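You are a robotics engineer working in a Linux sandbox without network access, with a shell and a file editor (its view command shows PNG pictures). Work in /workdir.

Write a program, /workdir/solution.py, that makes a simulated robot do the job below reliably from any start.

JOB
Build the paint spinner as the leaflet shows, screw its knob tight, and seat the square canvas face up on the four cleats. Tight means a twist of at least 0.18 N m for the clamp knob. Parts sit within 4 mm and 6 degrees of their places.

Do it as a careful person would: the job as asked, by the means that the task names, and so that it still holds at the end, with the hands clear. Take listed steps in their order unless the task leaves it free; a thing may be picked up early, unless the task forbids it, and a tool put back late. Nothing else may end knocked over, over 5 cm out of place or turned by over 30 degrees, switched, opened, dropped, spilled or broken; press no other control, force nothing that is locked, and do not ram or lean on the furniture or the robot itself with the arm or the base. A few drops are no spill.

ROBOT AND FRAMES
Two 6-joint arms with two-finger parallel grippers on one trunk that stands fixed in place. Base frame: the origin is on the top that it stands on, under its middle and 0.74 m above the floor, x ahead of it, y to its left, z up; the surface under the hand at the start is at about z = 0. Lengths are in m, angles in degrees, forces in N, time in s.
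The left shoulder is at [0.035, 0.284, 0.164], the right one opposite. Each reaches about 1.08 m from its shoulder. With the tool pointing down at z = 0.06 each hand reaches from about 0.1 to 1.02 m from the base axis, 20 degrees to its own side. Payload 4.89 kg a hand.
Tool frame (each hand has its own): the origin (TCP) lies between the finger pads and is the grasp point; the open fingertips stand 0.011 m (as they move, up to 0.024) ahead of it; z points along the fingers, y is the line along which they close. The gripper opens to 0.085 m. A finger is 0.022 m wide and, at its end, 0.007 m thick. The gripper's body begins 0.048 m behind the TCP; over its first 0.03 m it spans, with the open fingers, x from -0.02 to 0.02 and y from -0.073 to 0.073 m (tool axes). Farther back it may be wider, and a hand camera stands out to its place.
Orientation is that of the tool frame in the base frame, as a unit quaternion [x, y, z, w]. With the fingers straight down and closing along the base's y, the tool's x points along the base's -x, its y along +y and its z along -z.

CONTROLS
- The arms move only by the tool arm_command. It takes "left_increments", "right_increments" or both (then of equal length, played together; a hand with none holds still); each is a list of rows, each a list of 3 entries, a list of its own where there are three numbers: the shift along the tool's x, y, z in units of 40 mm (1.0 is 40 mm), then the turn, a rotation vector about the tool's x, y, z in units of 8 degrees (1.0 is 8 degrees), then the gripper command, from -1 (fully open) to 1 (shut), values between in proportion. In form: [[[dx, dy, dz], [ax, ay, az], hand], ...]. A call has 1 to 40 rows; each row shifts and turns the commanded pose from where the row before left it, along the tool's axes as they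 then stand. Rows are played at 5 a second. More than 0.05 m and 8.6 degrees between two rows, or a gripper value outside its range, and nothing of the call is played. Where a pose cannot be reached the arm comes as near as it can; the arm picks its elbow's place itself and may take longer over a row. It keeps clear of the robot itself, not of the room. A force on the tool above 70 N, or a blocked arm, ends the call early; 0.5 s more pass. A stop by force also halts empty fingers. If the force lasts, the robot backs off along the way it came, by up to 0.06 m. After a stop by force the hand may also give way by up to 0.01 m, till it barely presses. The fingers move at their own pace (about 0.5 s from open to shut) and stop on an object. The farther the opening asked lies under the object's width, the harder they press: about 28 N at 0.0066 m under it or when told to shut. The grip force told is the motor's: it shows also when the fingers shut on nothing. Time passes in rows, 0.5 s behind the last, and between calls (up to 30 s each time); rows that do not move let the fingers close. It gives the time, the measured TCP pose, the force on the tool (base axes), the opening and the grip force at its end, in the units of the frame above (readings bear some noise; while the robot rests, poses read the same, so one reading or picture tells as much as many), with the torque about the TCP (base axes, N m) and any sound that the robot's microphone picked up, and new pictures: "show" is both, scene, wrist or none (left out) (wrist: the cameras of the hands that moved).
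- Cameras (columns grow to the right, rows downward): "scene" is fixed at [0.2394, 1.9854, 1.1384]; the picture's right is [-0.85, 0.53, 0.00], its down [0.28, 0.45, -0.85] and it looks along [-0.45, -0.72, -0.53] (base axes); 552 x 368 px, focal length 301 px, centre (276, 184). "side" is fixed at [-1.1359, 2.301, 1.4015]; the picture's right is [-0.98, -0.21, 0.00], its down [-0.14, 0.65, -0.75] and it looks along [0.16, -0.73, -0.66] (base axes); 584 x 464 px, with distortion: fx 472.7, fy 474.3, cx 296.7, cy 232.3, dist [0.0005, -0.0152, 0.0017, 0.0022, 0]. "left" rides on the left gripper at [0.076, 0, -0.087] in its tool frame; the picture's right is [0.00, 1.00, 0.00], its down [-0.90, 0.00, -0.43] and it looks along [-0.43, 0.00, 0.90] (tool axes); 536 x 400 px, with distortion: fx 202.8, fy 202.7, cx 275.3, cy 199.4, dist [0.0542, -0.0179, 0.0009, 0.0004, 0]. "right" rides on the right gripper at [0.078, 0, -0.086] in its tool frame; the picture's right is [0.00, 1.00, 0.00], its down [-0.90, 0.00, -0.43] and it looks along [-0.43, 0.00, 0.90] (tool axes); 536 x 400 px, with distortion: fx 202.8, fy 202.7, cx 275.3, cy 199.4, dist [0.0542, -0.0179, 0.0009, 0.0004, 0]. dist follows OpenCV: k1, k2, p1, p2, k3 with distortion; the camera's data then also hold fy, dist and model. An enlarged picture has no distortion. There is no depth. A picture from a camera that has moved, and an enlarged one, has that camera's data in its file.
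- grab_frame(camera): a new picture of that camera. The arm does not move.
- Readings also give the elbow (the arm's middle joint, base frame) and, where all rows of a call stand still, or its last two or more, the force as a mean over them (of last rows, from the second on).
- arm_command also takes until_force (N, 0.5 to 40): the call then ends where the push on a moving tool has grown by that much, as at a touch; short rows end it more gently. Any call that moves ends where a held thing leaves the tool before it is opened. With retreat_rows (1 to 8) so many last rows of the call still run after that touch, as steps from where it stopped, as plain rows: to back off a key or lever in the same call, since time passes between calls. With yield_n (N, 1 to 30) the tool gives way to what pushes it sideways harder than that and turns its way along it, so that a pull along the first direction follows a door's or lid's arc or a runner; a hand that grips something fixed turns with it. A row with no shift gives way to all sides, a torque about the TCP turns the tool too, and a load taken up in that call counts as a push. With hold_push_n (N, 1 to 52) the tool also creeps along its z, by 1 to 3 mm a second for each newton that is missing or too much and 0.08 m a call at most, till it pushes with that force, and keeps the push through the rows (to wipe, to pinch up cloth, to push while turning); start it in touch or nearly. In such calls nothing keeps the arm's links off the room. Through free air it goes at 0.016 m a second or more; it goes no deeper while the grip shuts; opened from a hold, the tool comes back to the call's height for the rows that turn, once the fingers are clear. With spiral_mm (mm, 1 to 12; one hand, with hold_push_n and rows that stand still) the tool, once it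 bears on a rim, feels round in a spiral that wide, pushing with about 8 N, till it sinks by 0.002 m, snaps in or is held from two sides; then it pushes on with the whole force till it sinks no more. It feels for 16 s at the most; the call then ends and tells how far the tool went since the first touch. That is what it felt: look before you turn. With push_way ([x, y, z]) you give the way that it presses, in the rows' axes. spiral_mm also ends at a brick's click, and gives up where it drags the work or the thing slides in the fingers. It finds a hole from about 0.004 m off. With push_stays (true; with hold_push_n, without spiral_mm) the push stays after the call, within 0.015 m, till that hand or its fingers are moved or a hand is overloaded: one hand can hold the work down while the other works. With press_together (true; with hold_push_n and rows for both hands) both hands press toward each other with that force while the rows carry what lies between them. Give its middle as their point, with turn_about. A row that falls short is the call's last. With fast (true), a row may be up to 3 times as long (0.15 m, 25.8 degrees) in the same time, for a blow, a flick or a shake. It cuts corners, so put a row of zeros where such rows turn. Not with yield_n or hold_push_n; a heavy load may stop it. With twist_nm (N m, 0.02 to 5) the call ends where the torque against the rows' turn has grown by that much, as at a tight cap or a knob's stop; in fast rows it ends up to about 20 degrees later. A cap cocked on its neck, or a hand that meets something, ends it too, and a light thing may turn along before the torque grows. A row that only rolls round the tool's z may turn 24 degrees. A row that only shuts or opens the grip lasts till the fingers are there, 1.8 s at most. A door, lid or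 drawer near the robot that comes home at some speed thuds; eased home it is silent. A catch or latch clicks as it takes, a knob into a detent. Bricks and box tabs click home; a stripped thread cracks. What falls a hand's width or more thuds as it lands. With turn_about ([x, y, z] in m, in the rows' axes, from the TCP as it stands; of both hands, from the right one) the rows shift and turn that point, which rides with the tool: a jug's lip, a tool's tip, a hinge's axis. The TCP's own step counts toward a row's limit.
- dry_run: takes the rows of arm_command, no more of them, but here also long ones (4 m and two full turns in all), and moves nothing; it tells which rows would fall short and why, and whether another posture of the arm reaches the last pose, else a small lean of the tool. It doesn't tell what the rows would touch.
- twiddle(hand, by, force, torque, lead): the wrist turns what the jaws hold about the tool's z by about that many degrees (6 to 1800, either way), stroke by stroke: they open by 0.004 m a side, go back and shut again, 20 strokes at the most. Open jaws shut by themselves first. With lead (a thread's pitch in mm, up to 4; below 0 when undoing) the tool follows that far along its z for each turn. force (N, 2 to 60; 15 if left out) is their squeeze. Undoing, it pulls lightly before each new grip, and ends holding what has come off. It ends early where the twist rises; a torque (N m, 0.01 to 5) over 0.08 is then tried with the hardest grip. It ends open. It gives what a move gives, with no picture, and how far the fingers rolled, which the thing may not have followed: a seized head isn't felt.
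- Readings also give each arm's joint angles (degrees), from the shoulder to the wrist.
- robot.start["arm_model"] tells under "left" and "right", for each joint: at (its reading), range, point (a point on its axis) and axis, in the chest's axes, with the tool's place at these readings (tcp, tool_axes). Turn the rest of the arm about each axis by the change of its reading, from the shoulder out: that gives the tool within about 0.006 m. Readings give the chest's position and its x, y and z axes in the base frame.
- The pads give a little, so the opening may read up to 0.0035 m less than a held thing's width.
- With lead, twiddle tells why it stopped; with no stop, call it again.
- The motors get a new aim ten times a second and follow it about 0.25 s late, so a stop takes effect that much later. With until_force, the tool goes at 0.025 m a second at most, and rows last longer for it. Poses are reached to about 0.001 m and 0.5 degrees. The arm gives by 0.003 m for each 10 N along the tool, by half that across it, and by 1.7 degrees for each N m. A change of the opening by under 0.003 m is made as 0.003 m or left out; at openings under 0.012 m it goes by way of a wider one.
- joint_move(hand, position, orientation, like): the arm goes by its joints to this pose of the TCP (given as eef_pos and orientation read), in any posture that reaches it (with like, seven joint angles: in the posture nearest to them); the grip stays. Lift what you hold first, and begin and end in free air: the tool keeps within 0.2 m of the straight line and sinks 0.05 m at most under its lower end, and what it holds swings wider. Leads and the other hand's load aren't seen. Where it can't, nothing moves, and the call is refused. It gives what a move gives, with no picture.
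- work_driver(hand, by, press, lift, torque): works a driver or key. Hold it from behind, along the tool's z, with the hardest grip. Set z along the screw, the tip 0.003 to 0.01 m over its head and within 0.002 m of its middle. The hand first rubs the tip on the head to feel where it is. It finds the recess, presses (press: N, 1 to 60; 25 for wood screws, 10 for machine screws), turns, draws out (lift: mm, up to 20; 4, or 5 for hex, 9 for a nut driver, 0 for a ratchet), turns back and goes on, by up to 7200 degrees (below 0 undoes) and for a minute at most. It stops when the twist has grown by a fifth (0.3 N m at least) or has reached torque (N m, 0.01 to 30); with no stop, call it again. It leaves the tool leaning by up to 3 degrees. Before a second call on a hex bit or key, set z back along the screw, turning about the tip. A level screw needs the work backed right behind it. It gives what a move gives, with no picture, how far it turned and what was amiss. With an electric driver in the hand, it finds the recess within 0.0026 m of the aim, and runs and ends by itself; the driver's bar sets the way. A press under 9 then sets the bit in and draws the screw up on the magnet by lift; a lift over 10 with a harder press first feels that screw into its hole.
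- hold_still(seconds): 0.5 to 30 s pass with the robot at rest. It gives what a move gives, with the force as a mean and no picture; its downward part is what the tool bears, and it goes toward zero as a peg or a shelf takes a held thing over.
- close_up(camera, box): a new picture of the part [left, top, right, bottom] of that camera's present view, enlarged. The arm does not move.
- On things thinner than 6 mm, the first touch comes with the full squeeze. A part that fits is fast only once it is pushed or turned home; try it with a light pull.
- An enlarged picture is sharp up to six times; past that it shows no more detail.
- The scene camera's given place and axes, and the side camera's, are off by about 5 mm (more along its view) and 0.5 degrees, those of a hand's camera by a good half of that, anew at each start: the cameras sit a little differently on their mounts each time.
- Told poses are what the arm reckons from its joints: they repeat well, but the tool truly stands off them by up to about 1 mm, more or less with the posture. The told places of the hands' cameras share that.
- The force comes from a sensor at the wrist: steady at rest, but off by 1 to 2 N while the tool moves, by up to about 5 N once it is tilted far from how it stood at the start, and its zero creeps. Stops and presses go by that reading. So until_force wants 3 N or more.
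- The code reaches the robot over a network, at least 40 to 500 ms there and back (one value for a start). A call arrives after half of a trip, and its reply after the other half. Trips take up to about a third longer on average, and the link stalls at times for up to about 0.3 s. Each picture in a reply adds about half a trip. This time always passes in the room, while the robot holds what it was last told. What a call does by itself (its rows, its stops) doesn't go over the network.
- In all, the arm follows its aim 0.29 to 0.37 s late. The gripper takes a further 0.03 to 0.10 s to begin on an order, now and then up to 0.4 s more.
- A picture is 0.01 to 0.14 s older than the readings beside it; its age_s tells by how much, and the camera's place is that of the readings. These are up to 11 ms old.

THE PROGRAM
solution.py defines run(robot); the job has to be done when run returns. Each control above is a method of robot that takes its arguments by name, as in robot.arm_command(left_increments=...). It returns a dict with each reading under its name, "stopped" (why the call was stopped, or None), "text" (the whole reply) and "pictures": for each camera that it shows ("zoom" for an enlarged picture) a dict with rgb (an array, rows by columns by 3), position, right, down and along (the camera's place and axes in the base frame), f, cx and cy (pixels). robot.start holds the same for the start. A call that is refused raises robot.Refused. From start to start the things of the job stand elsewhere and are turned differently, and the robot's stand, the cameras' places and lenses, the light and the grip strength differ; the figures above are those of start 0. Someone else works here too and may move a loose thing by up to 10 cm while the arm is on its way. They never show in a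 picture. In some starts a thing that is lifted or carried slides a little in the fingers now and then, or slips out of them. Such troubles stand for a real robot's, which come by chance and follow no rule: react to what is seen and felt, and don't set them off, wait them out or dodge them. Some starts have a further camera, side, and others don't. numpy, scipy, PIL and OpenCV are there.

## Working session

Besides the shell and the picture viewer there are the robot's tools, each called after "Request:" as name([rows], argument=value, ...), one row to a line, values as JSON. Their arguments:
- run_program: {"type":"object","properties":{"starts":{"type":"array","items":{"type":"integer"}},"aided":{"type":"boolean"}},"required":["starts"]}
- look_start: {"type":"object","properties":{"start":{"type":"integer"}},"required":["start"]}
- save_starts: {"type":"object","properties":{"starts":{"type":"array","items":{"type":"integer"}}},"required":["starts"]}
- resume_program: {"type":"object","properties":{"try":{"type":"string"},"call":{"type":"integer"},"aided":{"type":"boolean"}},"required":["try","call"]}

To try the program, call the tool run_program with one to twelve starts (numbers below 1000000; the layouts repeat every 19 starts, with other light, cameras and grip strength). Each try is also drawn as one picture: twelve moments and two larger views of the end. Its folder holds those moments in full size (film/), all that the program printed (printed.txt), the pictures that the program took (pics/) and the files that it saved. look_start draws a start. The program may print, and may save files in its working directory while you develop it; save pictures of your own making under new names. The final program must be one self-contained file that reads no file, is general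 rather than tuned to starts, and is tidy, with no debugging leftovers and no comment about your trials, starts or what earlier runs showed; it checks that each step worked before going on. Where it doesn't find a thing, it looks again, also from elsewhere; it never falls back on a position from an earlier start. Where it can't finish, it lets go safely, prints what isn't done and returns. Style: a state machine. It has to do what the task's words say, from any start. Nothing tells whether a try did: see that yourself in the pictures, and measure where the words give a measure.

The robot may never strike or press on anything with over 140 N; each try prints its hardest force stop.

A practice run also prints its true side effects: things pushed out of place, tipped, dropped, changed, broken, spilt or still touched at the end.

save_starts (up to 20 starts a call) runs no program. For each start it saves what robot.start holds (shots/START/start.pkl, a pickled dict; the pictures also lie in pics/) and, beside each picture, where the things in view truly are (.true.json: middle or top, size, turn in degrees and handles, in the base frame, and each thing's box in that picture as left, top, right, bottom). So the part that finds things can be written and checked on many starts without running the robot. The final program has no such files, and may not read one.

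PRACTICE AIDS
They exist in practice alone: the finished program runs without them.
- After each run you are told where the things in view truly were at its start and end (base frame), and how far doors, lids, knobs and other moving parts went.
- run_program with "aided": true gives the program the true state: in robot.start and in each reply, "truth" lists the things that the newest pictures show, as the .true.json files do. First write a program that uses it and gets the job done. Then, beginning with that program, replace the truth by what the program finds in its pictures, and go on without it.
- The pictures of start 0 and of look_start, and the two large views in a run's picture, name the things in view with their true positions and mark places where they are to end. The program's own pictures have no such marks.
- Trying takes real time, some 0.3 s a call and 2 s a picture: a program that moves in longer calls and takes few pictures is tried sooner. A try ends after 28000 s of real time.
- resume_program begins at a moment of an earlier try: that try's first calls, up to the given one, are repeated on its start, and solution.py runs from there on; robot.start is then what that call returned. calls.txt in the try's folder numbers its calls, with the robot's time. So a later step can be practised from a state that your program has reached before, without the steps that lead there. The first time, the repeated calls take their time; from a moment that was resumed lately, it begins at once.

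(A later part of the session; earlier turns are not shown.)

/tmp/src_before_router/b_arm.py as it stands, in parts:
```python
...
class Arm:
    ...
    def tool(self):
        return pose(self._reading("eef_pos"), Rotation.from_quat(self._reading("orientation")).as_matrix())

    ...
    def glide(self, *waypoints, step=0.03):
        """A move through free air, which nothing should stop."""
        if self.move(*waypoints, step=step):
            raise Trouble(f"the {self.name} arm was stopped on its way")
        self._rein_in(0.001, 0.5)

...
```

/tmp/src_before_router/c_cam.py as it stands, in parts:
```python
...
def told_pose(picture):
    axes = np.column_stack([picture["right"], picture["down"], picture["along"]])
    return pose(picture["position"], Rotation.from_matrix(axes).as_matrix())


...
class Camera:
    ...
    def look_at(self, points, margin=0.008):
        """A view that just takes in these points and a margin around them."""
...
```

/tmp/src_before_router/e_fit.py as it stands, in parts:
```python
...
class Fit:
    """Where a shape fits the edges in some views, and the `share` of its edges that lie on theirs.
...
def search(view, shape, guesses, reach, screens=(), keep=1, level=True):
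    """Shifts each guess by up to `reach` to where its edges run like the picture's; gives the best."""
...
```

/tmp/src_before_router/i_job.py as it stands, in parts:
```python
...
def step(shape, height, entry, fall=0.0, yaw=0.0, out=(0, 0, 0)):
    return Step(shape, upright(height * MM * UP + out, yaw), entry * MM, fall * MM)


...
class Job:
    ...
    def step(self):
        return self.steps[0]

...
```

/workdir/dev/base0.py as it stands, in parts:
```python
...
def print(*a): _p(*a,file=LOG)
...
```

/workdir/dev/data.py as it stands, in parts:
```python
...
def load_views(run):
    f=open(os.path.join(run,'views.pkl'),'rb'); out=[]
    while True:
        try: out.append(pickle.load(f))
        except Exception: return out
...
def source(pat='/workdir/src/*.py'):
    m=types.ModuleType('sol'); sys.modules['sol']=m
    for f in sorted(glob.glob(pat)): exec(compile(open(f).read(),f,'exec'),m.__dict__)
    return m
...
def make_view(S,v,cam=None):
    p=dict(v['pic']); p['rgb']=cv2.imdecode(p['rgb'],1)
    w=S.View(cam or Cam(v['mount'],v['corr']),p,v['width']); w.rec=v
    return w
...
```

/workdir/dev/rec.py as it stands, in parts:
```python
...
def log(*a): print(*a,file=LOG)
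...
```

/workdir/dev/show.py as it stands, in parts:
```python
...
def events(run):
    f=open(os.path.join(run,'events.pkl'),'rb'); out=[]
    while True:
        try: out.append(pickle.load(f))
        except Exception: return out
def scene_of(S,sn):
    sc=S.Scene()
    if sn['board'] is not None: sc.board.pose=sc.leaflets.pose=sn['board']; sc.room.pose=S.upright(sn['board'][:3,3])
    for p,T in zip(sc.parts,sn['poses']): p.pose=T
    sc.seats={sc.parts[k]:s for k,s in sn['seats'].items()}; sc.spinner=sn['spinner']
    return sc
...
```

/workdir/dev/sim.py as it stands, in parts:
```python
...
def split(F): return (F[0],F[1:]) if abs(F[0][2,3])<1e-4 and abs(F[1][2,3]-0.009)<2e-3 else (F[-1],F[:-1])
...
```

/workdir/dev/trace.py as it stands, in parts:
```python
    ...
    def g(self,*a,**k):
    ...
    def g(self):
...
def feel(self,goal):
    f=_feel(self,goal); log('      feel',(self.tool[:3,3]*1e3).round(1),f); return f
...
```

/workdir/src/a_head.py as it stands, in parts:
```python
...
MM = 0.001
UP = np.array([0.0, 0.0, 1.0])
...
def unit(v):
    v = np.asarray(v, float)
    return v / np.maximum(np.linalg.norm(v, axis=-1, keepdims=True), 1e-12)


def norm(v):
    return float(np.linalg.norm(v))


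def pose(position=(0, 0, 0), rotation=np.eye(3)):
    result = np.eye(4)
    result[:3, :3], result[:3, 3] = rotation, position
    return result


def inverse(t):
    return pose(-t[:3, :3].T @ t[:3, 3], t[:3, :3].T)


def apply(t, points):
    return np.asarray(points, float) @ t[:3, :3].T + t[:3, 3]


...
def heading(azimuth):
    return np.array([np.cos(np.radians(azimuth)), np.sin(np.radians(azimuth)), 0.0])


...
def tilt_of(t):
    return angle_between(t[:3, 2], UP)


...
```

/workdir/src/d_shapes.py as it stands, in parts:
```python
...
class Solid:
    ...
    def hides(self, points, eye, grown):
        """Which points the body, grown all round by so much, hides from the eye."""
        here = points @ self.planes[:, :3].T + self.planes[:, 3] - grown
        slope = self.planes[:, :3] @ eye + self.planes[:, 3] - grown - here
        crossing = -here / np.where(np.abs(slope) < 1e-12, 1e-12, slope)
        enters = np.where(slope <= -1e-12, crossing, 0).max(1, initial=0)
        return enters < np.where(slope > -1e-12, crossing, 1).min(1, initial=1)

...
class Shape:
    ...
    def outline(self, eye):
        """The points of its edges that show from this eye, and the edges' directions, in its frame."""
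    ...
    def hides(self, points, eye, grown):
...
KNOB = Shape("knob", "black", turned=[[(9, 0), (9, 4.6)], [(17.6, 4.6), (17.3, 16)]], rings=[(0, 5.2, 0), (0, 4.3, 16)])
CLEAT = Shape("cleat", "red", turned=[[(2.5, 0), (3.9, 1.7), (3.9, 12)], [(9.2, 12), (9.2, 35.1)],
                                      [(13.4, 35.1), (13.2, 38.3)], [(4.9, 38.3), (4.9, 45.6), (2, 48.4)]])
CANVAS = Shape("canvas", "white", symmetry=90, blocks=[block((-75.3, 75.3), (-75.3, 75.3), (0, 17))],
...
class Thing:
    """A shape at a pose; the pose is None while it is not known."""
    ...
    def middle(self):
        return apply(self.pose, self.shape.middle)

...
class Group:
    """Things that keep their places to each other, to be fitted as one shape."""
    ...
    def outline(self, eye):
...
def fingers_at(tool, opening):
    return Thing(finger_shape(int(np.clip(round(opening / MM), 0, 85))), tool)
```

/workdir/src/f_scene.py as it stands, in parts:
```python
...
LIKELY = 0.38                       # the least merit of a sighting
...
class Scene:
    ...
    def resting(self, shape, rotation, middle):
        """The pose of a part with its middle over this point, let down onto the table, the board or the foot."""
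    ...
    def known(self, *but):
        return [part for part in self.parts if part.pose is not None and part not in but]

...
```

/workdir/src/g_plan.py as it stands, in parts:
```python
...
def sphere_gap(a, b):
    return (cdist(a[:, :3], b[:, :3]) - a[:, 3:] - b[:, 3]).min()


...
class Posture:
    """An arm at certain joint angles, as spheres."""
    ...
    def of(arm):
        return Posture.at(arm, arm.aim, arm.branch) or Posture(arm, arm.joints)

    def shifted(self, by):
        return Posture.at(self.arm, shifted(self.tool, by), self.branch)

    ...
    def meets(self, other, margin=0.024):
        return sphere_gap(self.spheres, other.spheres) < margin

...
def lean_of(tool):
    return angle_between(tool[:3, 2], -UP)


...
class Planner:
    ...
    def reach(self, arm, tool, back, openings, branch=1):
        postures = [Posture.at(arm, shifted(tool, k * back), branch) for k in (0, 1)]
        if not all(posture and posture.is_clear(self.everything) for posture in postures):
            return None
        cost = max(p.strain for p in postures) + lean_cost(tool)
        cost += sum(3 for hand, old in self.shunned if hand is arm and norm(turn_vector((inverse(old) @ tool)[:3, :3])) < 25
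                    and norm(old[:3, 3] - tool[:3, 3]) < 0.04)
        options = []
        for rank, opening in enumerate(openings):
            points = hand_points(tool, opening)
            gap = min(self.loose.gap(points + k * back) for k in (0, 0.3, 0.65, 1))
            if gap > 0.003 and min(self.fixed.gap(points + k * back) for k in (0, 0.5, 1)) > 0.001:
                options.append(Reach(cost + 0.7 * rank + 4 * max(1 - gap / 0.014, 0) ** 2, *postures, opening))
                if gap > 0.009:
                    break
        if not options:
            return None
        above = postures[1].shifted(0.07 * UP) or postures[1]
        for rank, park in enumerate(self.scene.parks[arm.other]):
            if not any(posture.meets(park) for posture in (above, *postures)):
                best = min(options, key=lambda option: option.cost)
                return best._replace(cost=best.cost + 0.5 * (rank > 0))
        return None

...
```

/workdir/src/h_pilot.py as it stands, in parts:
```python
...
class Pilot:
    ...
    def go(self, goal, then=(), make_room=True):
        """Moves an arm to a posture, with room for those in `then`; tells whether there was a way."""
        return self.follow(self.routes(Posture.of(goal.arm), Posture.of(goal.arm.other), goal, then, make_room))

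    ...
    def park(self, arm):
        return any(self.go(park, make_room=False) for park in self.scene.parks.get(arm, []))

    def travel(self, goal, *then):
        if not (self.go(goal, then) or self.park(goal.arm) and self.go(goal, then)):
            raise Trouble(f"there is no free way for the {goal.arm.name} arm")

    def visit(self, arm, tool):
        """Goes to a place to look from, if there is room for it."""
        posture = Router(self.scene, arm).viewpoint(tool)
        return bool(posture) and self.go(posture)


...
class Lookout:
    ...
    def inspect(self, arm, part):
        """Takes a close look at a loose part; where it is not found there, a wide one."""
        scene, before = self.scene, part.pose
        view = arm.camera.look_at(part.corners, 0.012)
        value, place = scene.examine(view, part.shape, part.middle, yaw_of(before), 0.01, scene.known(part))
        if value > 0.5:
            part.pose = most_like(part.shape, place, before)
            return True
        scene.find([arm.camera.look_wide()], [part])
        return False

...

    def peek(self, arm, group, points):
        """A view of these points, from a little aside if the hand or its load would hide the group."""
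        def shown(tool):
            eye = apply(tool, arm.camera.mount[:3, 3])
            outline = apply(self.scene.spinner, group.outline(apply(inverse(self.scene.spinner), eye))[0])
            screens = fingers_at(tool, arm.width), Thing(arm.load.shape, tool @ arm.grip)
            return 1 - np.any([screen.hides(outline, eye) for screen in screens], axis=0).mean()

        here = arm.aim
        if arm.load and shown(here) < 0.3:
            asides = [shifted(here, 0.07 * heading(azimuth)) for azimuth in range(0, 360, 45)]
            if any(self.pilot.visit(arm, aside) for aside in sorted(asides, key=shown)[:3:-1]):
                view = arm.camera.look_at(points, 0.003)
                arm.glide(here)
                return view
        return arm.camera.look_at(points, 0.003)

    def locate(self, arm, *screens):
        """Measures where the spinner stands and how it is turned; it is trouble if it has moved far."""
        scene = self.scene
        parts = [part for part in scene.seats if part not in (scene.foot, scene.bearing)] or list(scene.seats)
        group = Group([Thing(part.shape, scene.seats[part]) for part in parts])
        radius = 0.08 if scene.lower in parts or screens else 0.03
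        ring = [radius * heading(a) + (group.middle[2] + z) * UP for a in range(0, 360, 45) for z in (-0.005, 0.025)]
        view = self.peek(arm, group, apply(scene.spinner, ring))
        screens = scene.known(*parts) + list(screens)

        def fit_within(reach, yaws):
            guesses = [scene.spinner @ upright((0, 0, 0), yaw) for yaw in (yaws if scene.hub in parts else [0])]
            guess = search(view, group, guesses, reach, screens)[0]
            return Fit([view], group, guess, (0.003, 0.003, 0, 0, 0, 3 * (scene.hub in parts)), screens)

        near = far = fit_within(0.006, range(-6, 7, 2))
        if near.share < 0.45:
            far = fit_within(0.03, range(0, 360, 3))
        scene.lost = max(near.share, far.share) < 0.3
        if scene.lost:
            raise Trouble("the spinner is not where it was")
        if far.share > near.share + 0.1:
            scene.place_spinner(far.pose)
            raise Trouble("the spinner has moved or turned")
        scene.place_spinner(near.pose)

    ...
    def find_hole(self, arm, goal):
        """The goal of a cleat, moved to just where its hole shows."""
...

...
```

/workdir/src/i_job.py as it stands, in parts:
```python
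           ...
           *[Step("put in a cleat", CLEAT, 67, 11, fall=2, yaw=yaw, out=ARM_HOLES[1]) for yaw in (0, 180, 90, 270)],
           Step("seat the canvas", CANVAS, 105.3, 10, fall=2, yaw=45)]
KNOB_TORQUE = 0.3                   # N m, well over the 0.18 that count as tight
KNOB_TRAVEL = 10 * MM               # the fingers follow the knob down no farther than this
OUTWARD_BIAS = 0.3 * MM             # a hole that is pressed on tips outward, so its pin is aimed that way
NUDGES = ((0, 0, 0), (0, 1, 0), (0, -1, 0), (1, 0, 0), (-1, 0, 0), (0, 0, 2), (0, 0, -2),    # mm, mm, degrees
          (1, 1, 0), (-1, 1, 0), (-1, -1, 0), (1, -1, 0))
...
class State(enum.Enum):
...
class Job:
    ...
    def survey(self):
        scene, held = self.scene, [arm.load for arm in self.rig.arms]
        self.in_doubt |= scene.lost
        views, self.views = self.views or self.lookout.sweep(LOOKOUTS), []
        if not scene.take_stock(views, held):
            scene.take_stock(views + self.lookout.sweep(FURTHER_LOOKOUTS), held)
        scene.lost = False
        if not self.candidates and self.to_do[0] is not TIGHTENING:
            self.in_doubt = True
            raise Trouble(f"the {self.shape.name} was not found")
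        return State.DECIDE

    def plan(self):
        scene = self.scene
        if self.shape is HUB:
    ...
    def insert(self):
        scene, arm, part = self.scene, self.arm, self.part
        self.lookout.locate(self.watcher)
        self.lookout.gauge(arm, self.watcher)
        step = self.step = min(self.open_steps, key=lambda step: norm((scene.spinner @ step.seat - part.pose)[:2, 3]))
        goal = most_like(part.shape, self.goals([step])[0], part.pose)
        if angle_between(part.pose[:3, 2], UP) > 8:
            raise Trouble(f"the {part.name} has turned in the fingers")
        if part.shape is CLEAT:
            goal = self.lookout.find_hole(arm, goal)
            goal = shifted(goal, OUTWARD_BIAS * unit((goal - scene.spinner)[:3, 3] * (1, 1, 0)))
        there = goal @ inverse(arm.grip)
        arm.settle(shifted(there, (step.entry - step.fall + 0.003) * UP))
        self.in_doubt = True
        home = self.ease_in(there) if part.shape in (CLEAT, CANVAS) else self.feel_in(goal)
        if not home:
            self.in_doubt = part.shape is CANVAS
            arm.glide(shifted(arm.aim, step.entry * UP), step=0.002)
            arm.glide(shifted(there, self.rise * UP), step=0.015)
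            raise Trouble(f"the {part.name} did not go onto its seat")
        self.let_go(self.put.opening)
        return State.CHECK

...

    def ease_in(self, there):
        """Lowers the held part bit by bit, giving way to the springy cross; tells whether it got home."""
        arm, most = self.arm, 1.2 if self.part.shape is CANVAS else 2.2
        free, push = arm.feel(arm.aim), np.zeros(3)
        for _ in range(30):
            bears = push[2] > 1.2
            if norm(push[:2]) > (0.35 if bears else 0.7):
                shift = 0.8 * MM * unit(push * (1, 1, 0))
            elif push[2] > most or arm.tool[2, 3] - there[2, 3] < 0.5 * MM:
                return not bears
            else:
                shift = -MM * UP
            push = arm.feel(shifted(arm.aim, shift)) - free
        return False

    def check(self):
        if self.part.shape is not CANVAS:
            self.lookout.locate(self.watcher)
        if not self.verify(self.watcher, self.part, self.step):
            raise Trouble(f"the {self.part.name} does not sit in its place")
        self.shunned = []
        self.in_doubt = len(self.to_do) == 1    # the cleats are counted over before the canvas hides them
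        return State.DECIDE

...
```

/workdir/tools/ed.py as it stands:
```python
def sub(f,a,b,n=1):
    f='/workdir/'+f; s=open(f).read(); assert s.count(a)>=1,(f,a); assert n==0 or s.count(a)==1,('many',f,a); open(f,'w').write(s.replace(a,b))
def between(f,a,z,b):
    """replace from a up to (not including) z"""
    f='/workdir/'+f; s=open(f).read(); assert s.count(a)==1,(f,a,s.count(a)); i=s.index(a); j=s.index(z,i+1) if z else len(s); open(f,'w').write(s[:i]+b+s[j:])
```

```bash
cd /workdir && export OMP_NUM_THREADS=1 OPENBLAS_NUM_THREADS=1 && cat > dev/t_bias.py <<'EOF'
import sys; sys.path.insert(0,'/workdir/dev')
from show import *
import collections
S=source(); MM=1e-3; D=collections.defaultdict(list)
NAMES={'foot':'spinner foot','bearing':'thrust bearing','hub':'spinner hub','washer':'brass washer','knob':'clamp knob','cleat':'canvas cleat','canvas':'square canvas'}
for run in sorted(glob.glob('/workdir/runs/%s_*'%sys.argv[1])):
    R=load_views(run); E=events(run)
    for e in E:
        if e['kind'] in('gauge','inspect','locate') and e['share']>0.5:
            sc=scene_of(S,e['after']); part=sc.parts[e['part']]; rec=R[e['v1']-1]
            L=[x for x in rec['truth'] or [] if x['name']==NAMES.get(part.name,part.name)]
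            if part.pose is None or not L: continue
            T=min(L,key=lambda x:S.norm(x['centre']-part.middle)); tool=S.told_pose(rec['pic'])@S.inverse(rec['mount'])
            if S.lean_of(tool)<25 and S.norm(T['centre']-part.middle)<0.005: D[e['kind'],part.name].append((part.middle-T['centre'])@tool[:3,:3]*1e3)
for k in sorted(D): print(k,len(D[k]),np.mean(D[k],0).round(2),np.std(D[k],0).round(2))
EOF
python3 dev/t_bias.py '02[79]'
```

```text
('gauge', 'bearing') 22 [ 0.25 -0.16  0.26] [0.55 0.6  0.35]
('gauge', 'canvas') 3 [0.82 0.03 0.25] [0.69 0.31 0.67]
('gauge', 'cleat') 72 [ 1.08  0.12 -0.42] [0.77 0.63 0.65]
('gauge', 'hub') 20 [-0.19 -0.04  0.42] [0.64 0.59 0.33]
('gauge', 'knob') 16 [ 0.15 -0.18 -0.01] [0.9  0.58 0.71]
('gauge', 'lower arm') 22 [ 0.03 -0.02 -0.59] [0.56 0.43 0.57]
('gauge', 'upper arm') 31 [-0.34  0.08  0.23] [0.59 0.52 0.48]
('gauge', 'washer') 20 [-0.1   0.37  0.01] [0.49 0.53 0.66]
('inspect', 'bearing') 11 [ 0.44 -0.08 -0.04] [0.58 0.45 0.1 ]
('inspect', 'canvas') 7 [-0.01  0.17  0.56] [0.59 0.73 0.14]
('inspect', 'cleat') 32 [ 0.8   0.04 -0.23] [0.49 0.55 0.29]
('inspect', 'hub') 11 [ 0.06 -0.12  0.39] [0.73 0.62 0.16]
('inspect', 'knob') 8 [ 0.33 -0.21 -0.25] [0.62 0.59 0.56]
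('inspect', 'lower arm') 11 [-0.64 -0.04 -0.07] [0.69 0.4  0.04]
('inspect', 'upper arm') 11 [-0.44  0.2  -0.06] [0.56 0.59 0.03]
('inspect', 'washer') 10 [ 0.07  0.24 -0.01] [0.43 0.64 0.02]
('locate', 'foot') 42 [ 0.13 -0.17 -0.  ] [0.55 0.56 0.06]
('locate', 'hub') 190 [-0.03 -0.08  0.25] [0.68 0.65 0.14]
```

```bash
cd /workdir && export OMP_NUM_THREADS=1 OPENBLAS_NUM_THREADS=1 && python3 dev/show.py 29_10:84 29_17:89 29_11:84 27_2:61 2x760
```

```text
(no output)
```

View /tmp/m.png

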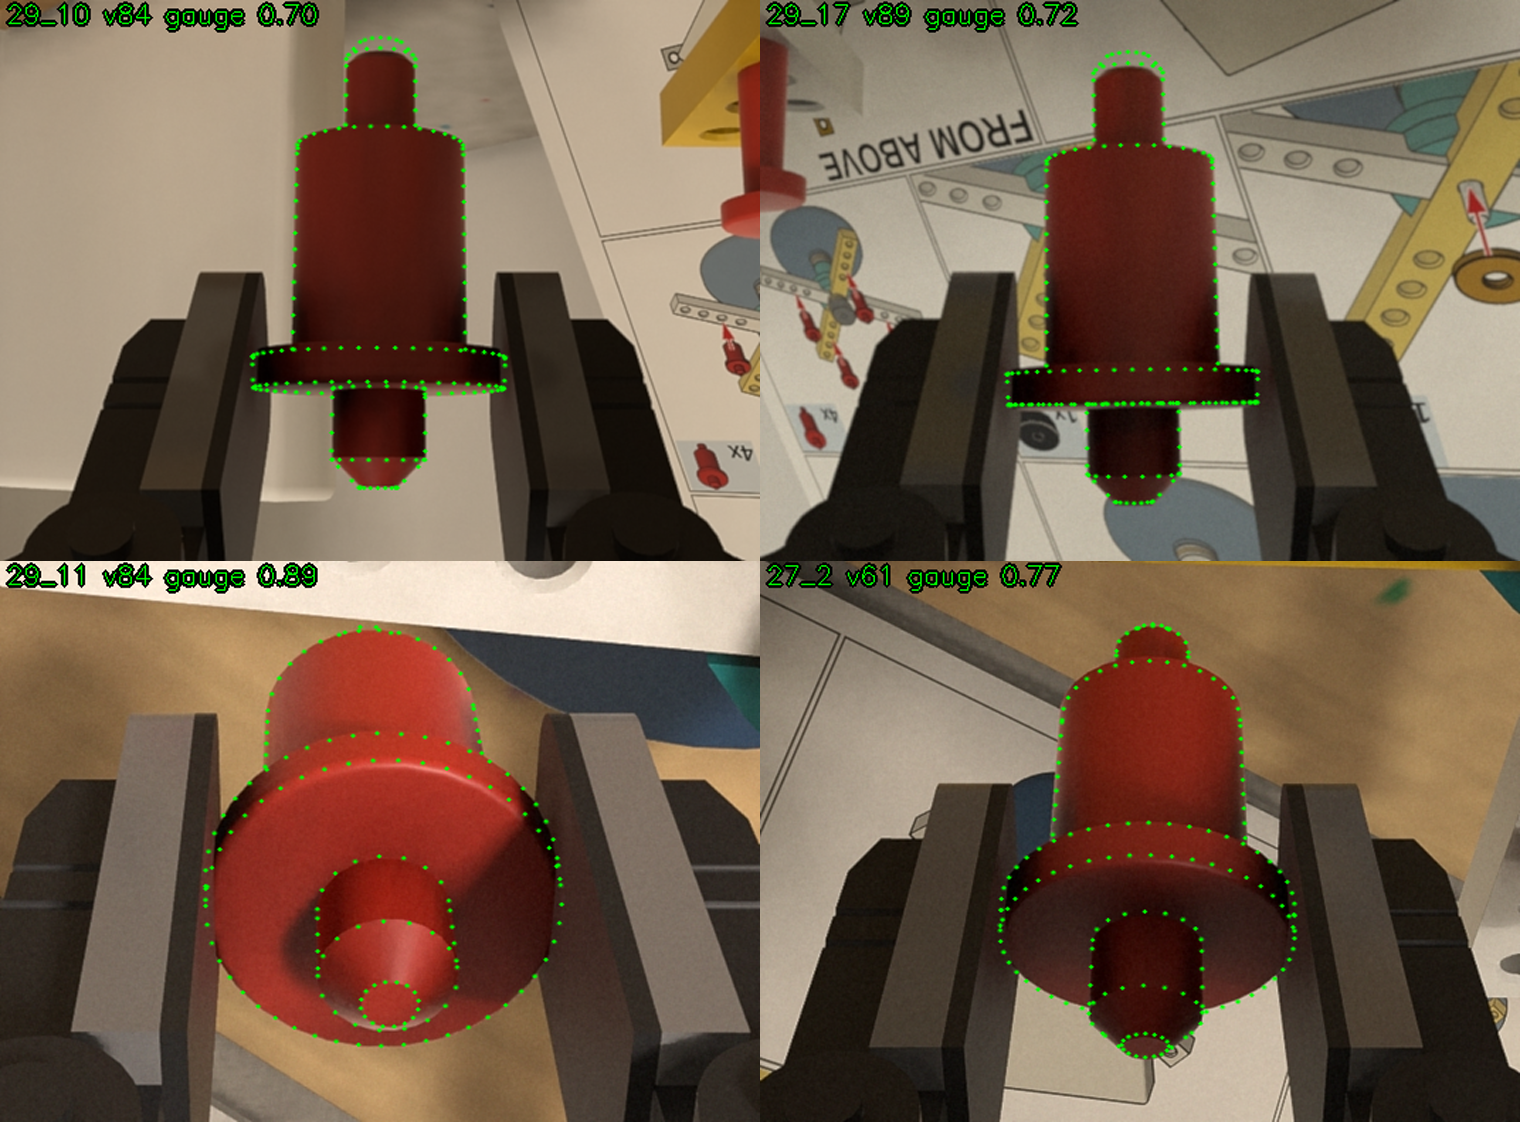

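```bash
cd /workdir && export OMP_NUM_THREADS=1 OPENBLAS_NUM_THREADS=1 && PYTHONPATH=tools python3 - <<'EOF'
from ed import *
sub('src/d_shapes.py','''[[(2.5, 0), (3.9, 1.7), (3.9, 12)], [(9.2, 12), (9.2, 35.1)],
                                      [(13.4, 35.1), (13.2, 38.3)], [(4.9, 38.3), (4.9, 45.6), (2, 48.4)]])''','''[[(2.6, 0), (3.95, 1.4), (3.95, 10.9)], [(9.35, 10.9), (9.35, 34.4)],
                                      [(13.6, 34.4), (13.4, 37.6)], [(5, 37.6), (5, 45.1), (2, 48)]])''')
EOF
cat > dev/t_bias2.py <<'EOF'
import sys; sys.path.insert(0,'/workdir/dev')
from show import *
import collections
S=source(); MM=1e-3; D=collections.defaultdict(list)
for run in sorted(glob.glob('/workdir/runs/%s_*'%sys.argv[1])):
    R=load_views(run); E=events(run)
    for e in E:
        if e['kind'] in('gauge','inspect') and e['share']>0.5 and e['part'] in range(7,11):
            sc=scene_of(S,e['after']); part=sc.parts[e['part']]; rec=R[e['v1']-1]
            L=[x for x in rec['truth'] or [] if 'cleat' in x['name']]
            if part.pose is None or not L: continue
            v=make_view(S,rec); tool=v.tool
            f=S.Fit([v],S.CLEAT,part.pose,(0.002,0.001,0.002,1,3,1),axes=tool[:3,:3]) if e['kind']=='gauge' else S.Fit([v],S.CLEAT,sc.resting(S.CLEAT,part.pose[:3,:3],part.middle),(3e-3,3e-3,2e-4,.4,.4,6))
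            part.pose=f.pose; T=min(L,key=lambda x:S.norm(x['centre']-part.middle))
            if S.norm(T['centre']-part.middle)<0.005: D[e['kind'],int(S.lean_of(tool)+5)//10].append(np.r_[(part.middle-T['centre'])@tool[:3,:3]*1e3,f.share,e['share']])
for k in sorted(D): print(k,len(D[k]),np.mean(D[k],0).round(2),np.std(D[k],0).round(2)[:3])
EOF
python3 dev/t_bias2.py '02[79]'
```

```text
('gauge', 0) 45 [0.17 0.16 0.59 0.87 0.88] [0.65 0.57 0.63]
('gauge', 1) 16 [-0.29  0.16  0.35  0.84  0.82] [0.73 0.71 0.51]
('gauge', 2) 11 [-0.2  -0.11  0.31  0.79  0.74] [0.48 0.7  0.6 ]
('gauge', 3) 7 [-0.31 -0.37  1.05  0.8   0.74] [0.47 0.48 0.59]
('gauge', 5) 17 [-0.67 -0.29  1.18  0.82  0.76] [1.21 0.59 1.13]
('gauge', 6) 3 [-0.66  0.25  0.76  0.79  0.73] [0.21 0.34 0.12]
('inspect', 0) 17 [0.56 0.05 0.05 0.86 0.83] [0.45 0.52 0.23]
('inspect', 1) 8 [ 0.03 -0.02  0.12  0.84  0.82] [0.65 0.55 0.25]
('inspect', 2) 7 [0.24 0.1  0.11 0.79 0.76] [0.46 0.57 0.42]
('inspect', 3) 6 [ 0.06 -0.43  0.51  0.68  0.69] [0.85 0.69 0.46]
('inspect', 5) 1 [ 0.45 -0.5   1.26  0.72  0.69] [0. 0. 0.]
```

```bash
cd /workdir && cat > dev/slides.py <<'EOF'
import sys,glob,re,numpy as np
for f in sorted(glob.glob('/workdir/runs/%s*/log.txt'%sys.argv[1])):
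    o=[];n=0
    for l in open(f):
        if l[0].isupper(): st=l.split()[0][0]
        m=re.search(r'gauge.*sh \S+ +(\w+).* d \[(.*?)\] r \[(.*?)\]',l)
        if m:
            n+=1; d=np.array(m.group(2).split(),float); r=np.array(m.group(3).split(),float)
            if abs(d).max()>1.8 or abs(r).max()>3: o.append('%s:%s(%.0f,%.0f,%.0f r%.0f)'%(locals().get('st',''),m.group(1),*d,r[1]))
        if 'slipped' in l: o.append(l.strip().replace('TROUBLE','!')[:-19])
    print(f.split('/')[3],n,' '.join(o))
EOF
python3 dev/slides.py '02[79]'; python3 dev/slides.py '03'; tail -3 runs/035_start11/calls.txt | cut -c1-200
```

```text
027_start0 23 I:cleat(-2,0,1 r-2)
027_start1 12 I:upper(-1,-0,4 r-3) I:washer(-0,-0,-3 r-0)
027_start2 21 C:cleat(-2,-0,2 r0)
027_start3 17 
027_start5 24 
027_start7 24 ! carry the bearing slipped I:lower(2,-0,2 r3) I:canvas(-1,-1,-2 r-0)
027_start8 20 
027_start9 0 
029_start10 24 C:cleat(-1,1,2 r0) I:cleat(2,-1,-2 r-0) I:cleat(-3,1,0 r1)
029_start11 21 I:upper(1,0,2 r-3) C:washer(1,-0,2 r0) I:knob(2,0,-2 r2) I:cleat(-1,0,2 r-1) I:canvas(-2,-0,4 r1)
029_start17 36 C:cleat(-1,0,2 r0) C:cleat(0,0,0 r3)
029_start9 24 C:bearing(-0,-1,-0 r-4) ! carry the hub slipped I:upper(1,-0,3 r-3) I:cleat(1,0,4 r-1)
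030_start10 0 
031_start11 30 :cleat(0,-0,2 r0)
032_start9 14 
033_start10 14 
034_start17 14 
035_start11 1 
242 690.3 s hold_still
243 690.8 s close_up
244 691.4 s close_up
```

```bash
cd /workdir && cat dev/tr.py; python3 dev/tr.py 29_9 3 1 70 | cut -c1-260
```

```text
"""python3 dev/tr.py RUN_START [before after max pattern]: compact context of each TROUBLE"""
import sys,re,glob
r=sys.argv[1].split('_'); L=open(glob.glob('/workdir/runs/%03d_start%s/log.txt'%(int(r[0]),r[1]))[0]).read().split('\n')
b,a,mx=[int(x) for x in sys.argv[2:5]] or (4,0,4); pat=sys.argv[5] if len(sys.argv)>5 else 'TROUBLE'
M=[]
for l in L:
    l=re.sub(r'\s+',' ',l).replace('[ ','[').replace(' ]',']').replace('. ',' ').replace('.]',']').strip()
    if l.startswith('feel') and M[-1].startswith('feel'): M[-1]+=' z'+l.split(']')[0].split()[-1]+l.split(']')[1].strip()+']'
    else: M.append(l)
last=-1
for i in [i for i,l in enumerate(M) if re.search(pat,l)][:mx]:
    if i-b>last+1: print('..')
    for l in M[max(i-b,last+1):i+a+1]: print(l[:700 if l.startswith('feel') else 260])
    last=i+a
..
GRASP bearing #51 t102 cpu14
#54 arm_com right {'until_force': 5} [0.1817, 0.42, 0.0359] F [0.9, -1.6, -1.6] w 0.049
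#56 arm_com right {'until_force': 12} [0.1818, 0.4202, 0.0388] F [0.7, -1.4, -2.1] w 0.0296 ["right hand out of reach, approached as far as the arm can: row 2 (row 2: the arm would meet the robot's body; short by 0.005 m and 0.0 degrees)"]
TROUBLE grasp the right arm cannot reach its pose
RECOVER bearing #56 t110 cpu14
..
CARRY bearing #57 t112 cpu14
gauge v21 sh 0.92 bearing [175 420.1 17.3] t4 y-2 | err [1 0.1 0.3] t0 y-114.0 d [-0 -0.7 -0.5] r [-0 -4.2 -0] w 29.6
#59 arm_com right {} [0.1818, 0.4202, 0.0388] F [0.6, -1.4, -2.2] w 0.0296 ["right hand out of reach, approached as far as the arm can: row 2 (row 2: the arm would meet the robot's body; short by 0.025 m and 0.0 degrees)"]
TROUBLE carry the right arm cannot reach its pose
RECOVER bearing #59 t114 cpu14
..
gauge v22 sh 0.92 bearing [175 420.1 17.3] t4 y-2 | err [1 0.1 0.3] t0 y-114.0 d [-0 -0 0] r [-0 -0.2 -0] w 29.6
INSERT bearing #62 t121 cpu14
locate v23 sh 0.23 EXC foot [402.3 74.7 37] t0 y0 | err [0.3 -0.3 -0] t0 y-179.0
TROUBLE insert the spinner is not where it was
RECOVER bearing #63 t121 cpu14
..
CARRY hub #119 t245 cpu23
gauge v40 sh 0.76 hub [203.1 94.2 107.9] t1 y43 | err [0.1 0.2 -0.1] t0 y-47.0 d [0 0.6 0.9] r [-0.5 0.4 -0.1] w 57.8
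#121 arm_com right {} [0.3314, 0.0973, 0.1548] F [-0.1, -0.3, -0.2] w 0.0 stopped in row 9 (right hand): the held thing left the tool; the commanded pose is now the measured one ['heard: thud']
TROUBLE carry the hub slipped out of the fingers
RECOVER hub #121 t248 cpu24
```

```bash
cd /workdir && export OMP_NUM_THREADS=1 OPENBLAS_NUM_THREADS=1
PYTHONPATH=tools python3 - <<'EOF'
from ed import *
f='src/i_job.py'
between(f,'    def ease_in(self, there):','    def check(self):','''    def ease_in(self, there):
        """Lowers the held part bit by bit, as the springy cross must not be loaded; tells whether it got home."""
        arm = self.arm
        pushes = [arm.feel(arm.aim)[2]] * 3
        for _ in range(round((arm.tool[2, 3] - there[2, 3]) / MM)):
            pushes.append(arm.feel(shifted(arm.aim, -MM * UP))[2])
            if pushes[-1] - np.mean(pushes[-5:-2]) > LIGHT_TOUCH:
                return False
        return True

''')
sub(f,'''OUTWARD_BIAS = 0.3 * MM             # a hole that is pressed on tips outward, so its pin is aimed that way
''','''LIGHT_TOUCH = 1.3                   # N; a cross that springs back from much more throws its cleats out
PIN_AIMS = ((0.5, 0), (1, 1), (1, -1))      # mm outward and along; a pin sticks most on its hole's inner rim
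''')
sub(f,'''            goal = self.lookout.find_hole(arm, goal)
            goal = shifted(goal, OUTWARD_BIAS * unit((goal - scene.spinner)[:3, 3] * (1, 1, 0)))
''','''            aside = (scene.spinner @ step.seat)[:3, :2] @ PIN_AIMS[self.fumbles % len(PIN_AIMS)] * MM
            goal = shifted(self.lookout.find_hole(arm, goal), aside)
''')
sub(f,'CANVAS, 105.3, 10, fall=2, yaw=45','CANVAS, 104.6, 10.5, fall=2.5, yaw=45')
EOF
grep -n "def check" -B3 src/i_job.py | head; cat tools/ed.py
cat > /tmp/t.py <<'EOF'
import sys; sys.path.insert(0,'/workdir/dev')
from show import *
S=source()
for run in sorted(glob.glob('/workdir/runs/02[79]_*')):
    R=load_views(run); E=events(run); o=[]
    for e in E:
        if e['kind']=='locate':
            rec=R[e['v1']-1]; a=e['before']['arms'][rec['hand']]; sc=scene_of(S,e['before'])
            if not a['load'] or a['load']>6: continue
            v=make_view(S,rec); parts=[p for p in sc.seats if p not in(sc.foot,sc.bearing)] or list(sc.seats); g=S.Group([S.Thing(p.shape,sc.seats[p]) for p in parts])
            P=g.outline(S.apply(S.inverse(sc.spinner),v.eye))[0]; rad=0.08 if sc.lower in parts else 0.03; P=S.apply(sc.spinner,P[np.hypot(P[:,0],P[:,1])<rad+.001])
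            sh=1-np.any([s.hides(P,v.eye) for s in (v.fingers,S.Thing(sc.parts[a['load']].shape,v.tool@a['grip']))],0).mean()
            o.append('%s %.2f/%.2f'%(sc.parts[a['load']].name[:3],sh,e['share']))
    print(run[-12:],' '.join(o))
EOF
python3 /tmp/t.py;  python3 dev/show.py 29_9:23 1x500
```

```text
318-                return False
319-        return True
320-
321:    def check(self):
def sub(f,a,b,n=1):
    f='/workdir/'+f; s=open(f).read(); assert s.count(a)>=1,(f,a); assert n==0 or s.count(a)==1,('many',f,a); open(f,'w').write(s.replace(a,b))
def between(f,a,z,b):
    """replace from a up to (not including) z"""
    f='/workdir/'+f; s=open(f).read(); assert s.count(a)==1,(f,a,s.count(a)); i=s.index(a); j=s.index(z,i+1) if z else len(s); open(f,'w').write(s[:i]+b+s[j:])
s/027_start0 bea 0.95/0.61 hub 0.60/0.64 low 0.21/0.71 upp 0.39/0.55 was 0.90/0.70 kno 0.92/0.66
s/027_start1 bea 0.87/0.71 hub 0.98/0.68 low 0.21/0.72 upp 0.38/0.61 was 0.88/0.68 kno 0.31/0.73
s/027_start2 bea 0.89/0.67 hub 0.95/0.71 low 0.06/0.72 upp 0.39/0.65 was 0.90/0.72 kno 0.98/0.75
s/027_start3 bea 0.89/0.67 hub 1.00/0.65 low 0.24/0.66
s/027_start5 bea 0.85/0.55 hub 0.87/0.71 low 0.03/0.21 low 0.04/0.64 upp 0.39/0.70 was 0.88/0.77 kno 0.99/0.74
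s/027_start7 bea 1.00/0.66 hub 1.00/0.65 low 0.07/0.87 upp 0.39/0.63 was 0.86/0.73 kno 0.92/0.63
s/027_start8 bea 0.89/0.68 hub 1.00/0.63 low 0.04/0.46 upp 0.39/0.59 was 0.88/0.74 kno 0.95/0.68
s/027_start9 
/029_start10 bea 0.86/0.67 hub 1.00/0.64 low 0.94/0.67 upp 0.39/0.57 was 0.88/0.72 kno 0.82/0.72
/029_start11 bea 0.96/0.68 hub 0.93/0.64 low 1.00/0.77 upp 0.38/0.69 was 0.88/0.74 kno 1.00/0.68
/029_start17 bea 0.86/0.68 hub 1.00/0.54 low 1.00/0.80 upp 0.39/0.53 was 0.88/0.72 kno 0.92/0.71
s/029_start9 bea 0.12/0.23 bea 0.86/0.63 hub 0.91/0.64 low 0.93/0.75 upp 0.40/0.57 was 0.86/0.66 kno 0.97/0.64
```

View /tmp/m.png

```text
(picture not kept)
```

```bash
cd /workdir && export OMP_NUM_THREADS=1 OPENBLAS_NUM_THREADS=1 && PYTHONPATH=tools python3 - <<'EOF'
from ed import *
f='src/h_pilot.py'
between(f,'    def peek(self, arm, group, points):','    def locate(self','''    def peek(self, arm, group, radius):
        """A view of the spinner's middle, from a little aside if the hand or its load would hide the group."""
        def shown(tool):
            eye = apply(tool, arm.camera.mount[:3, 3])
            outline = group.outline(apply(inverse(spinner), eye))[0]
            outline = apply(spinner, outline[np.hypot(*outline.T[:2]) < radius + MM])
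            screens = fingers_at(tool, arm.width), Thing(arm.load.shape, tool @ arm.grip)
            return 1 - np.any([screen.hides(outline, eye) for screen in screens], axis=0).mean()

        spinner, here = self.scene.spinner, arm.aim
        ring = apply(spinner, [radius * heading(azimuth) + (group.middle[2] + z) * UP
                               for azimuth in range(0, 360, 45) for z in (-0.005, 0.025)])
        if arm.load and shown(here) < 0.33:
            asides = [shifted(here, 0.07 * heading(azimuth)) for azimuth in range(0, 360, 45)]
            if any(self.pilot.visit(arm, aside) for aside in sorted(asides, key=shown)[:3:-1]):
                view = arm.camera.look_at(ring, 0.003)
                arm.glide(here)
                return view
        return arm.camera.look_at(ring, 0.003)

''')
between(f,'        radius = 0.08 if scene.lower in parts or screens else 0.03','        screens = scene.known(*parts)','''        view = self.peek(arm, group, 0.08 if scene.lower in parts or screens else 0.03)
''')
sub(f,'''        if value > 0.5:
            part.pose = most_like''','''        if value > (0.5 if tilt_of(before) < 45 else LIKELY):
            part.pose = most_like''')
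sub(f,'''    def travel(self, goal, *then):''','''    def make_way(self, arm):
        """Takes this arm well away from the other, if the two stand close."""
        other = Posture.of(arm.other)
        if other.meets(Posture.of(arm), 0.04):
            parks = sorted(self.scene.parks[arm], key=lambda park: -sphere_gap(park.spheres, other.spheres))
            any(self.go(park, make_room=False) for park in parks[:6])

    def travel(self, goal, *then):''')
f='src/i_job.py'
sub(f,'''                self.in_doubt = True
        return State.DECIDE

    def finish''','''                self.in_doubt = True
        if self.arm:
            self.pilot.make_way(self.arm.other)
        return State.DECIDE

    def finish''')
f='src/g_plan.py'
sub(f,'''            if not any(posture.meets(park) for posture in (above, *postures)):
                best = min(options, key=lambda option: option.cost)
                return best._replace(cost=best.cost + 0.5 * (rank > 0))''','''            gap = min(sphere_gap(posture.spheres, park.spheres) for posture in (above, *postures))
            if gap > 0.024:
                best = min(options, key=lambda option: option.cost)
                return best._replace(cost=best.cost + 0.5 * (rank > 0) + (gap < 0.034))''')
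EOF
cat dev/sim.py | head -80; ./build.sh dev
```

```text
"""Offline kinematic run of the state machine with perfect perception. python3 dev/sim.py 0-18 | 100-140 [-v]"""
import sys,time,traceback; sys.path.insert(0,'/workdir/dev')
from show import *
from scipy.spatial.transform import Rotation
S=source(); cv2.setNumThreads(1)
FOUND=pickle.load(open('/workdir/dev/found.pkl','rb'))
def set_board(sc,B): sc.board.pose=sc.leaflets.pose=B; sc.room.pose=S.upright(B[:3,3])
def split(F): return (F[0],F[1:]) if abs(F[0][2,3])<1e-4 and abs(F[1][2,3]-0.009)<2e-3 else (F[-1],F[:-1])
def layout(n):
    if n<19: return split(FOUND[n])
    rng=np.random.default_rng(n); sc=S.Scene(); B=S.upright((rng.uniform(.30,.356),rng.uniform(-.07,.066),0),rng.normal(0,.5)); set_board(sc,B)
    sc.canvas.pose=B@S.RACK
    bases=[S.Thing(S.Shape('b',bulk=[S.lathe([(78,0),(78,100)])]),S.pose((.06,y,0))) for y in(-.42,.42)]
    pegs=S.Thing(S.Shape('p',bulk=S.BOARD.solids[1:]),B)
    for k,p in enumerate(sc.parts[:11]):
        for t in range(500):
            b,P=split(FOUND[rng.integers(19)]); j=rng.integers(7,11) if k>=7 else k
            m=S.apply(B@S.inverse(b)@P[j],p.shape.middle)+np.r_[rng.normal(0,.025,2),0]*(p is not sc.washer)
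            Q=S.turn((0,0,90+rng.normal(0,10) if 'arm' in p.name else rng.uniform(0,360)))
            if k>=7 and rng.random()<.09: Q=Q@S.turn((0,80,0))
            off=sc.off_board(m)
            if p is sc.hub and -.006<off<.045 and rng.random()<.6: Q=Q@S.turn((0,60,0))@S.turn((0,0,rng.uniform(0,90)))
            elif p.shape in(S.BEARING,S.KNOB) and 0<off<.013: Q=S.turn((0,-17,0))
            elif p is sc.hub and -.002<off<.016 or k>=7 and abs(off)<.005: continue
            p.pose=sc.resting(p.shape,Q,m); sk=S.apply(p.pose,p.shape.skin)
            if p is sc.washer or S.Space(sc.known(p)+bases+[pegs,sc.mast,sc.leaflets]).gap(sk)>.008 and S.norm((m-S.apply(B,S.WASHER_STAND))[:2])>.045: break
    return B,[p.pose for p in sc.parts]
class Fake:
    class Refused(Exception): pass
    def __init__(s,n):
        s.start=pickle.load(open('/workdir/shots/%d/start.pkl'%(n%19),'rb')); s.r=dict(s.start); s.hits={}; s.n=0; s.state=''
    def bind(s,job): s.job=job; s.aim={a.name:a.tool for a in job.rig.arms}
    def put(s,a,T,q):
        s.r[a.name+'_eef_pos']=T[:3,3].copy(); s.r[a.name+'_orientation']=Rotation.from_matrix(T[:3,:3]).as_quat(); s.r[a.name+'_joint angles']=np.insert(q,2,0); s.aim[a.name]=T
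        job=s.job; p=S.Posture(a,q); H=S.hand_points(T,s.r[a.name+'_width']); L=np.vstack([p.inner[10:],p.outer])
        g={'hand':s.space.gap(H),'link':s.space.gap(L[:,:3],L[:,3]),'arm':S.sphere_gap(p.spheres,S.Posture(a.other,a.other.joints).spheres)-.015,
           'self':S.sphere_gap(np.vstack([p.outer[9:],p.hand]),p.inner[:21])-.02}
        if a.load and s.state=='carry': g['load']=s.space.gap(S.apply(T@a.grip,a.load.shape.skin))
        for k,v in g.items():
            key=(s.state,job.to_do[0].shape.name if job.to_do else '',k)
            if v<-.0006 and key[::2]!=('set_aside','hand'): s.hits[key]=min(s.hits.get(key,0),round(v*1e3))
    def reply(s,text='',stopped=None):
        s.n+=1; s.r['time_s']+=0.8; return dict(s.r,text=text,stopped=stopped)
    def arm_command(s,left_increments=None,right_increments=None,**k):
        a=s.job.rig.arms[left_increments is None]; T=s.aim[a.name]; q=a.joints; s.space=S.Space(s.job.scene.obstacles(s.job.part,a.load))
        for d,w,g in left_increments or right_increments:
            assert S.norm(d)*.04<=.0501 and S.norm(w)*8<=8.6
            T=T@S.pose(np.array(d)*.04,S.turn(np.array(w)*8)); q2=a.model.solve(T,1 if q[4]>0 else -1,0.0); s.r['time_s']+=.2
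            if q2 is None or np.abs(q2-q).max()>60: return s.reply('out of reach')
            q=q2; o=(1-g)/2*.085; s.r[a.name+'_width']=o if o>.002 or s.state not in('grasp',) and not a.load else s.job.grasp_plan.width; s.put(a,T,q)
        return s.reply()
    def joint_move(s,hand,position,orientation,like):
        a=getattr(s.job.rig,hand); s.space=S.Space(s.job.scene.obstacles(s.job.part)); s.state in('carry','finish') or s.hits.update({(s.state,'','joint_move'):0})
        s.put(a,S.pose(position,Rotation.from_quat(orientation).as_matrix()),np.array(like)[list(S.JOINTS)]); return s.reply()
    def hold_still(s,seconds): return s.reply()
    def twiddle(s,**k): return s.reply('','torque asked for')
def simulate(n,verbose=False,hook=None):
    B,P=layout(n); robot=Fake(n); job=S.Job(robot); robot.bind(job); sc=job.scene; out=[]; t0=time.process_time(); true=dict(zip(sc.parts,P))
    S.print=lambda *a: out.append((job.to_do[0].shape.name+' ' if job.to_do else '')+' '.join(map(str,a)))
    for a in job.rig.arms: a.camera.look_wide=lambda: None
    sc.find_board=lambda v: set_board(sc,B)
    def find(v,wanted):
        for p in wanted: p.pose=true[p]
    sc.find=find; L=job.lookout
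    def calibrate(arm):
        tip=S.apply(sc.foot.pose,S.SPINDLE_TIP.middle); ok=0
        for yaw,offset in S.SPINDLE_VIEWS:
            R=S.tool_down(yaw-45*arm.model.side); ok+=job.pilot.visit(arm,S.pose(tip-R@offset*1e-3,R))
        if ok<5: out.append('calib only %d'%ok)
        sc.place_spinner(S.pose(sc.foot.pose[:3,3]))
    def inspect(arm,part):
        eye=(arm.tool@arm.camera.mount)[:3,3]; o=S.Posture(arm.other,arm.other.joints)
        if any(t.hides([part.middle],eye) for t in sc.known(part)+[sc.mast] if t.distance([part.middle])[0]>.009) or S.sphere_gap(np.c_[np.linspace(eye,part.middle,20),np.zeros(20)],np.vstack([o.spheres,S.Posture(arm,arm.joints).inner]))<0: out.append('hidden '+part.name)
        return True
    L.calibrate=calibrate; L.inspect=inspect; L.gauge=lambda *a: None; L.locate=lambda *a: None; L.find_hole=lambda a,g: g; L.is_seated=lambda *a: True; L.missing=lambda *a: []
    def wrap(name):
        f=getattr(job,name)
        def g():
            robot.state=name; t=time.process_time()
            if hook: hook(job,name)
2195 solution.py
```

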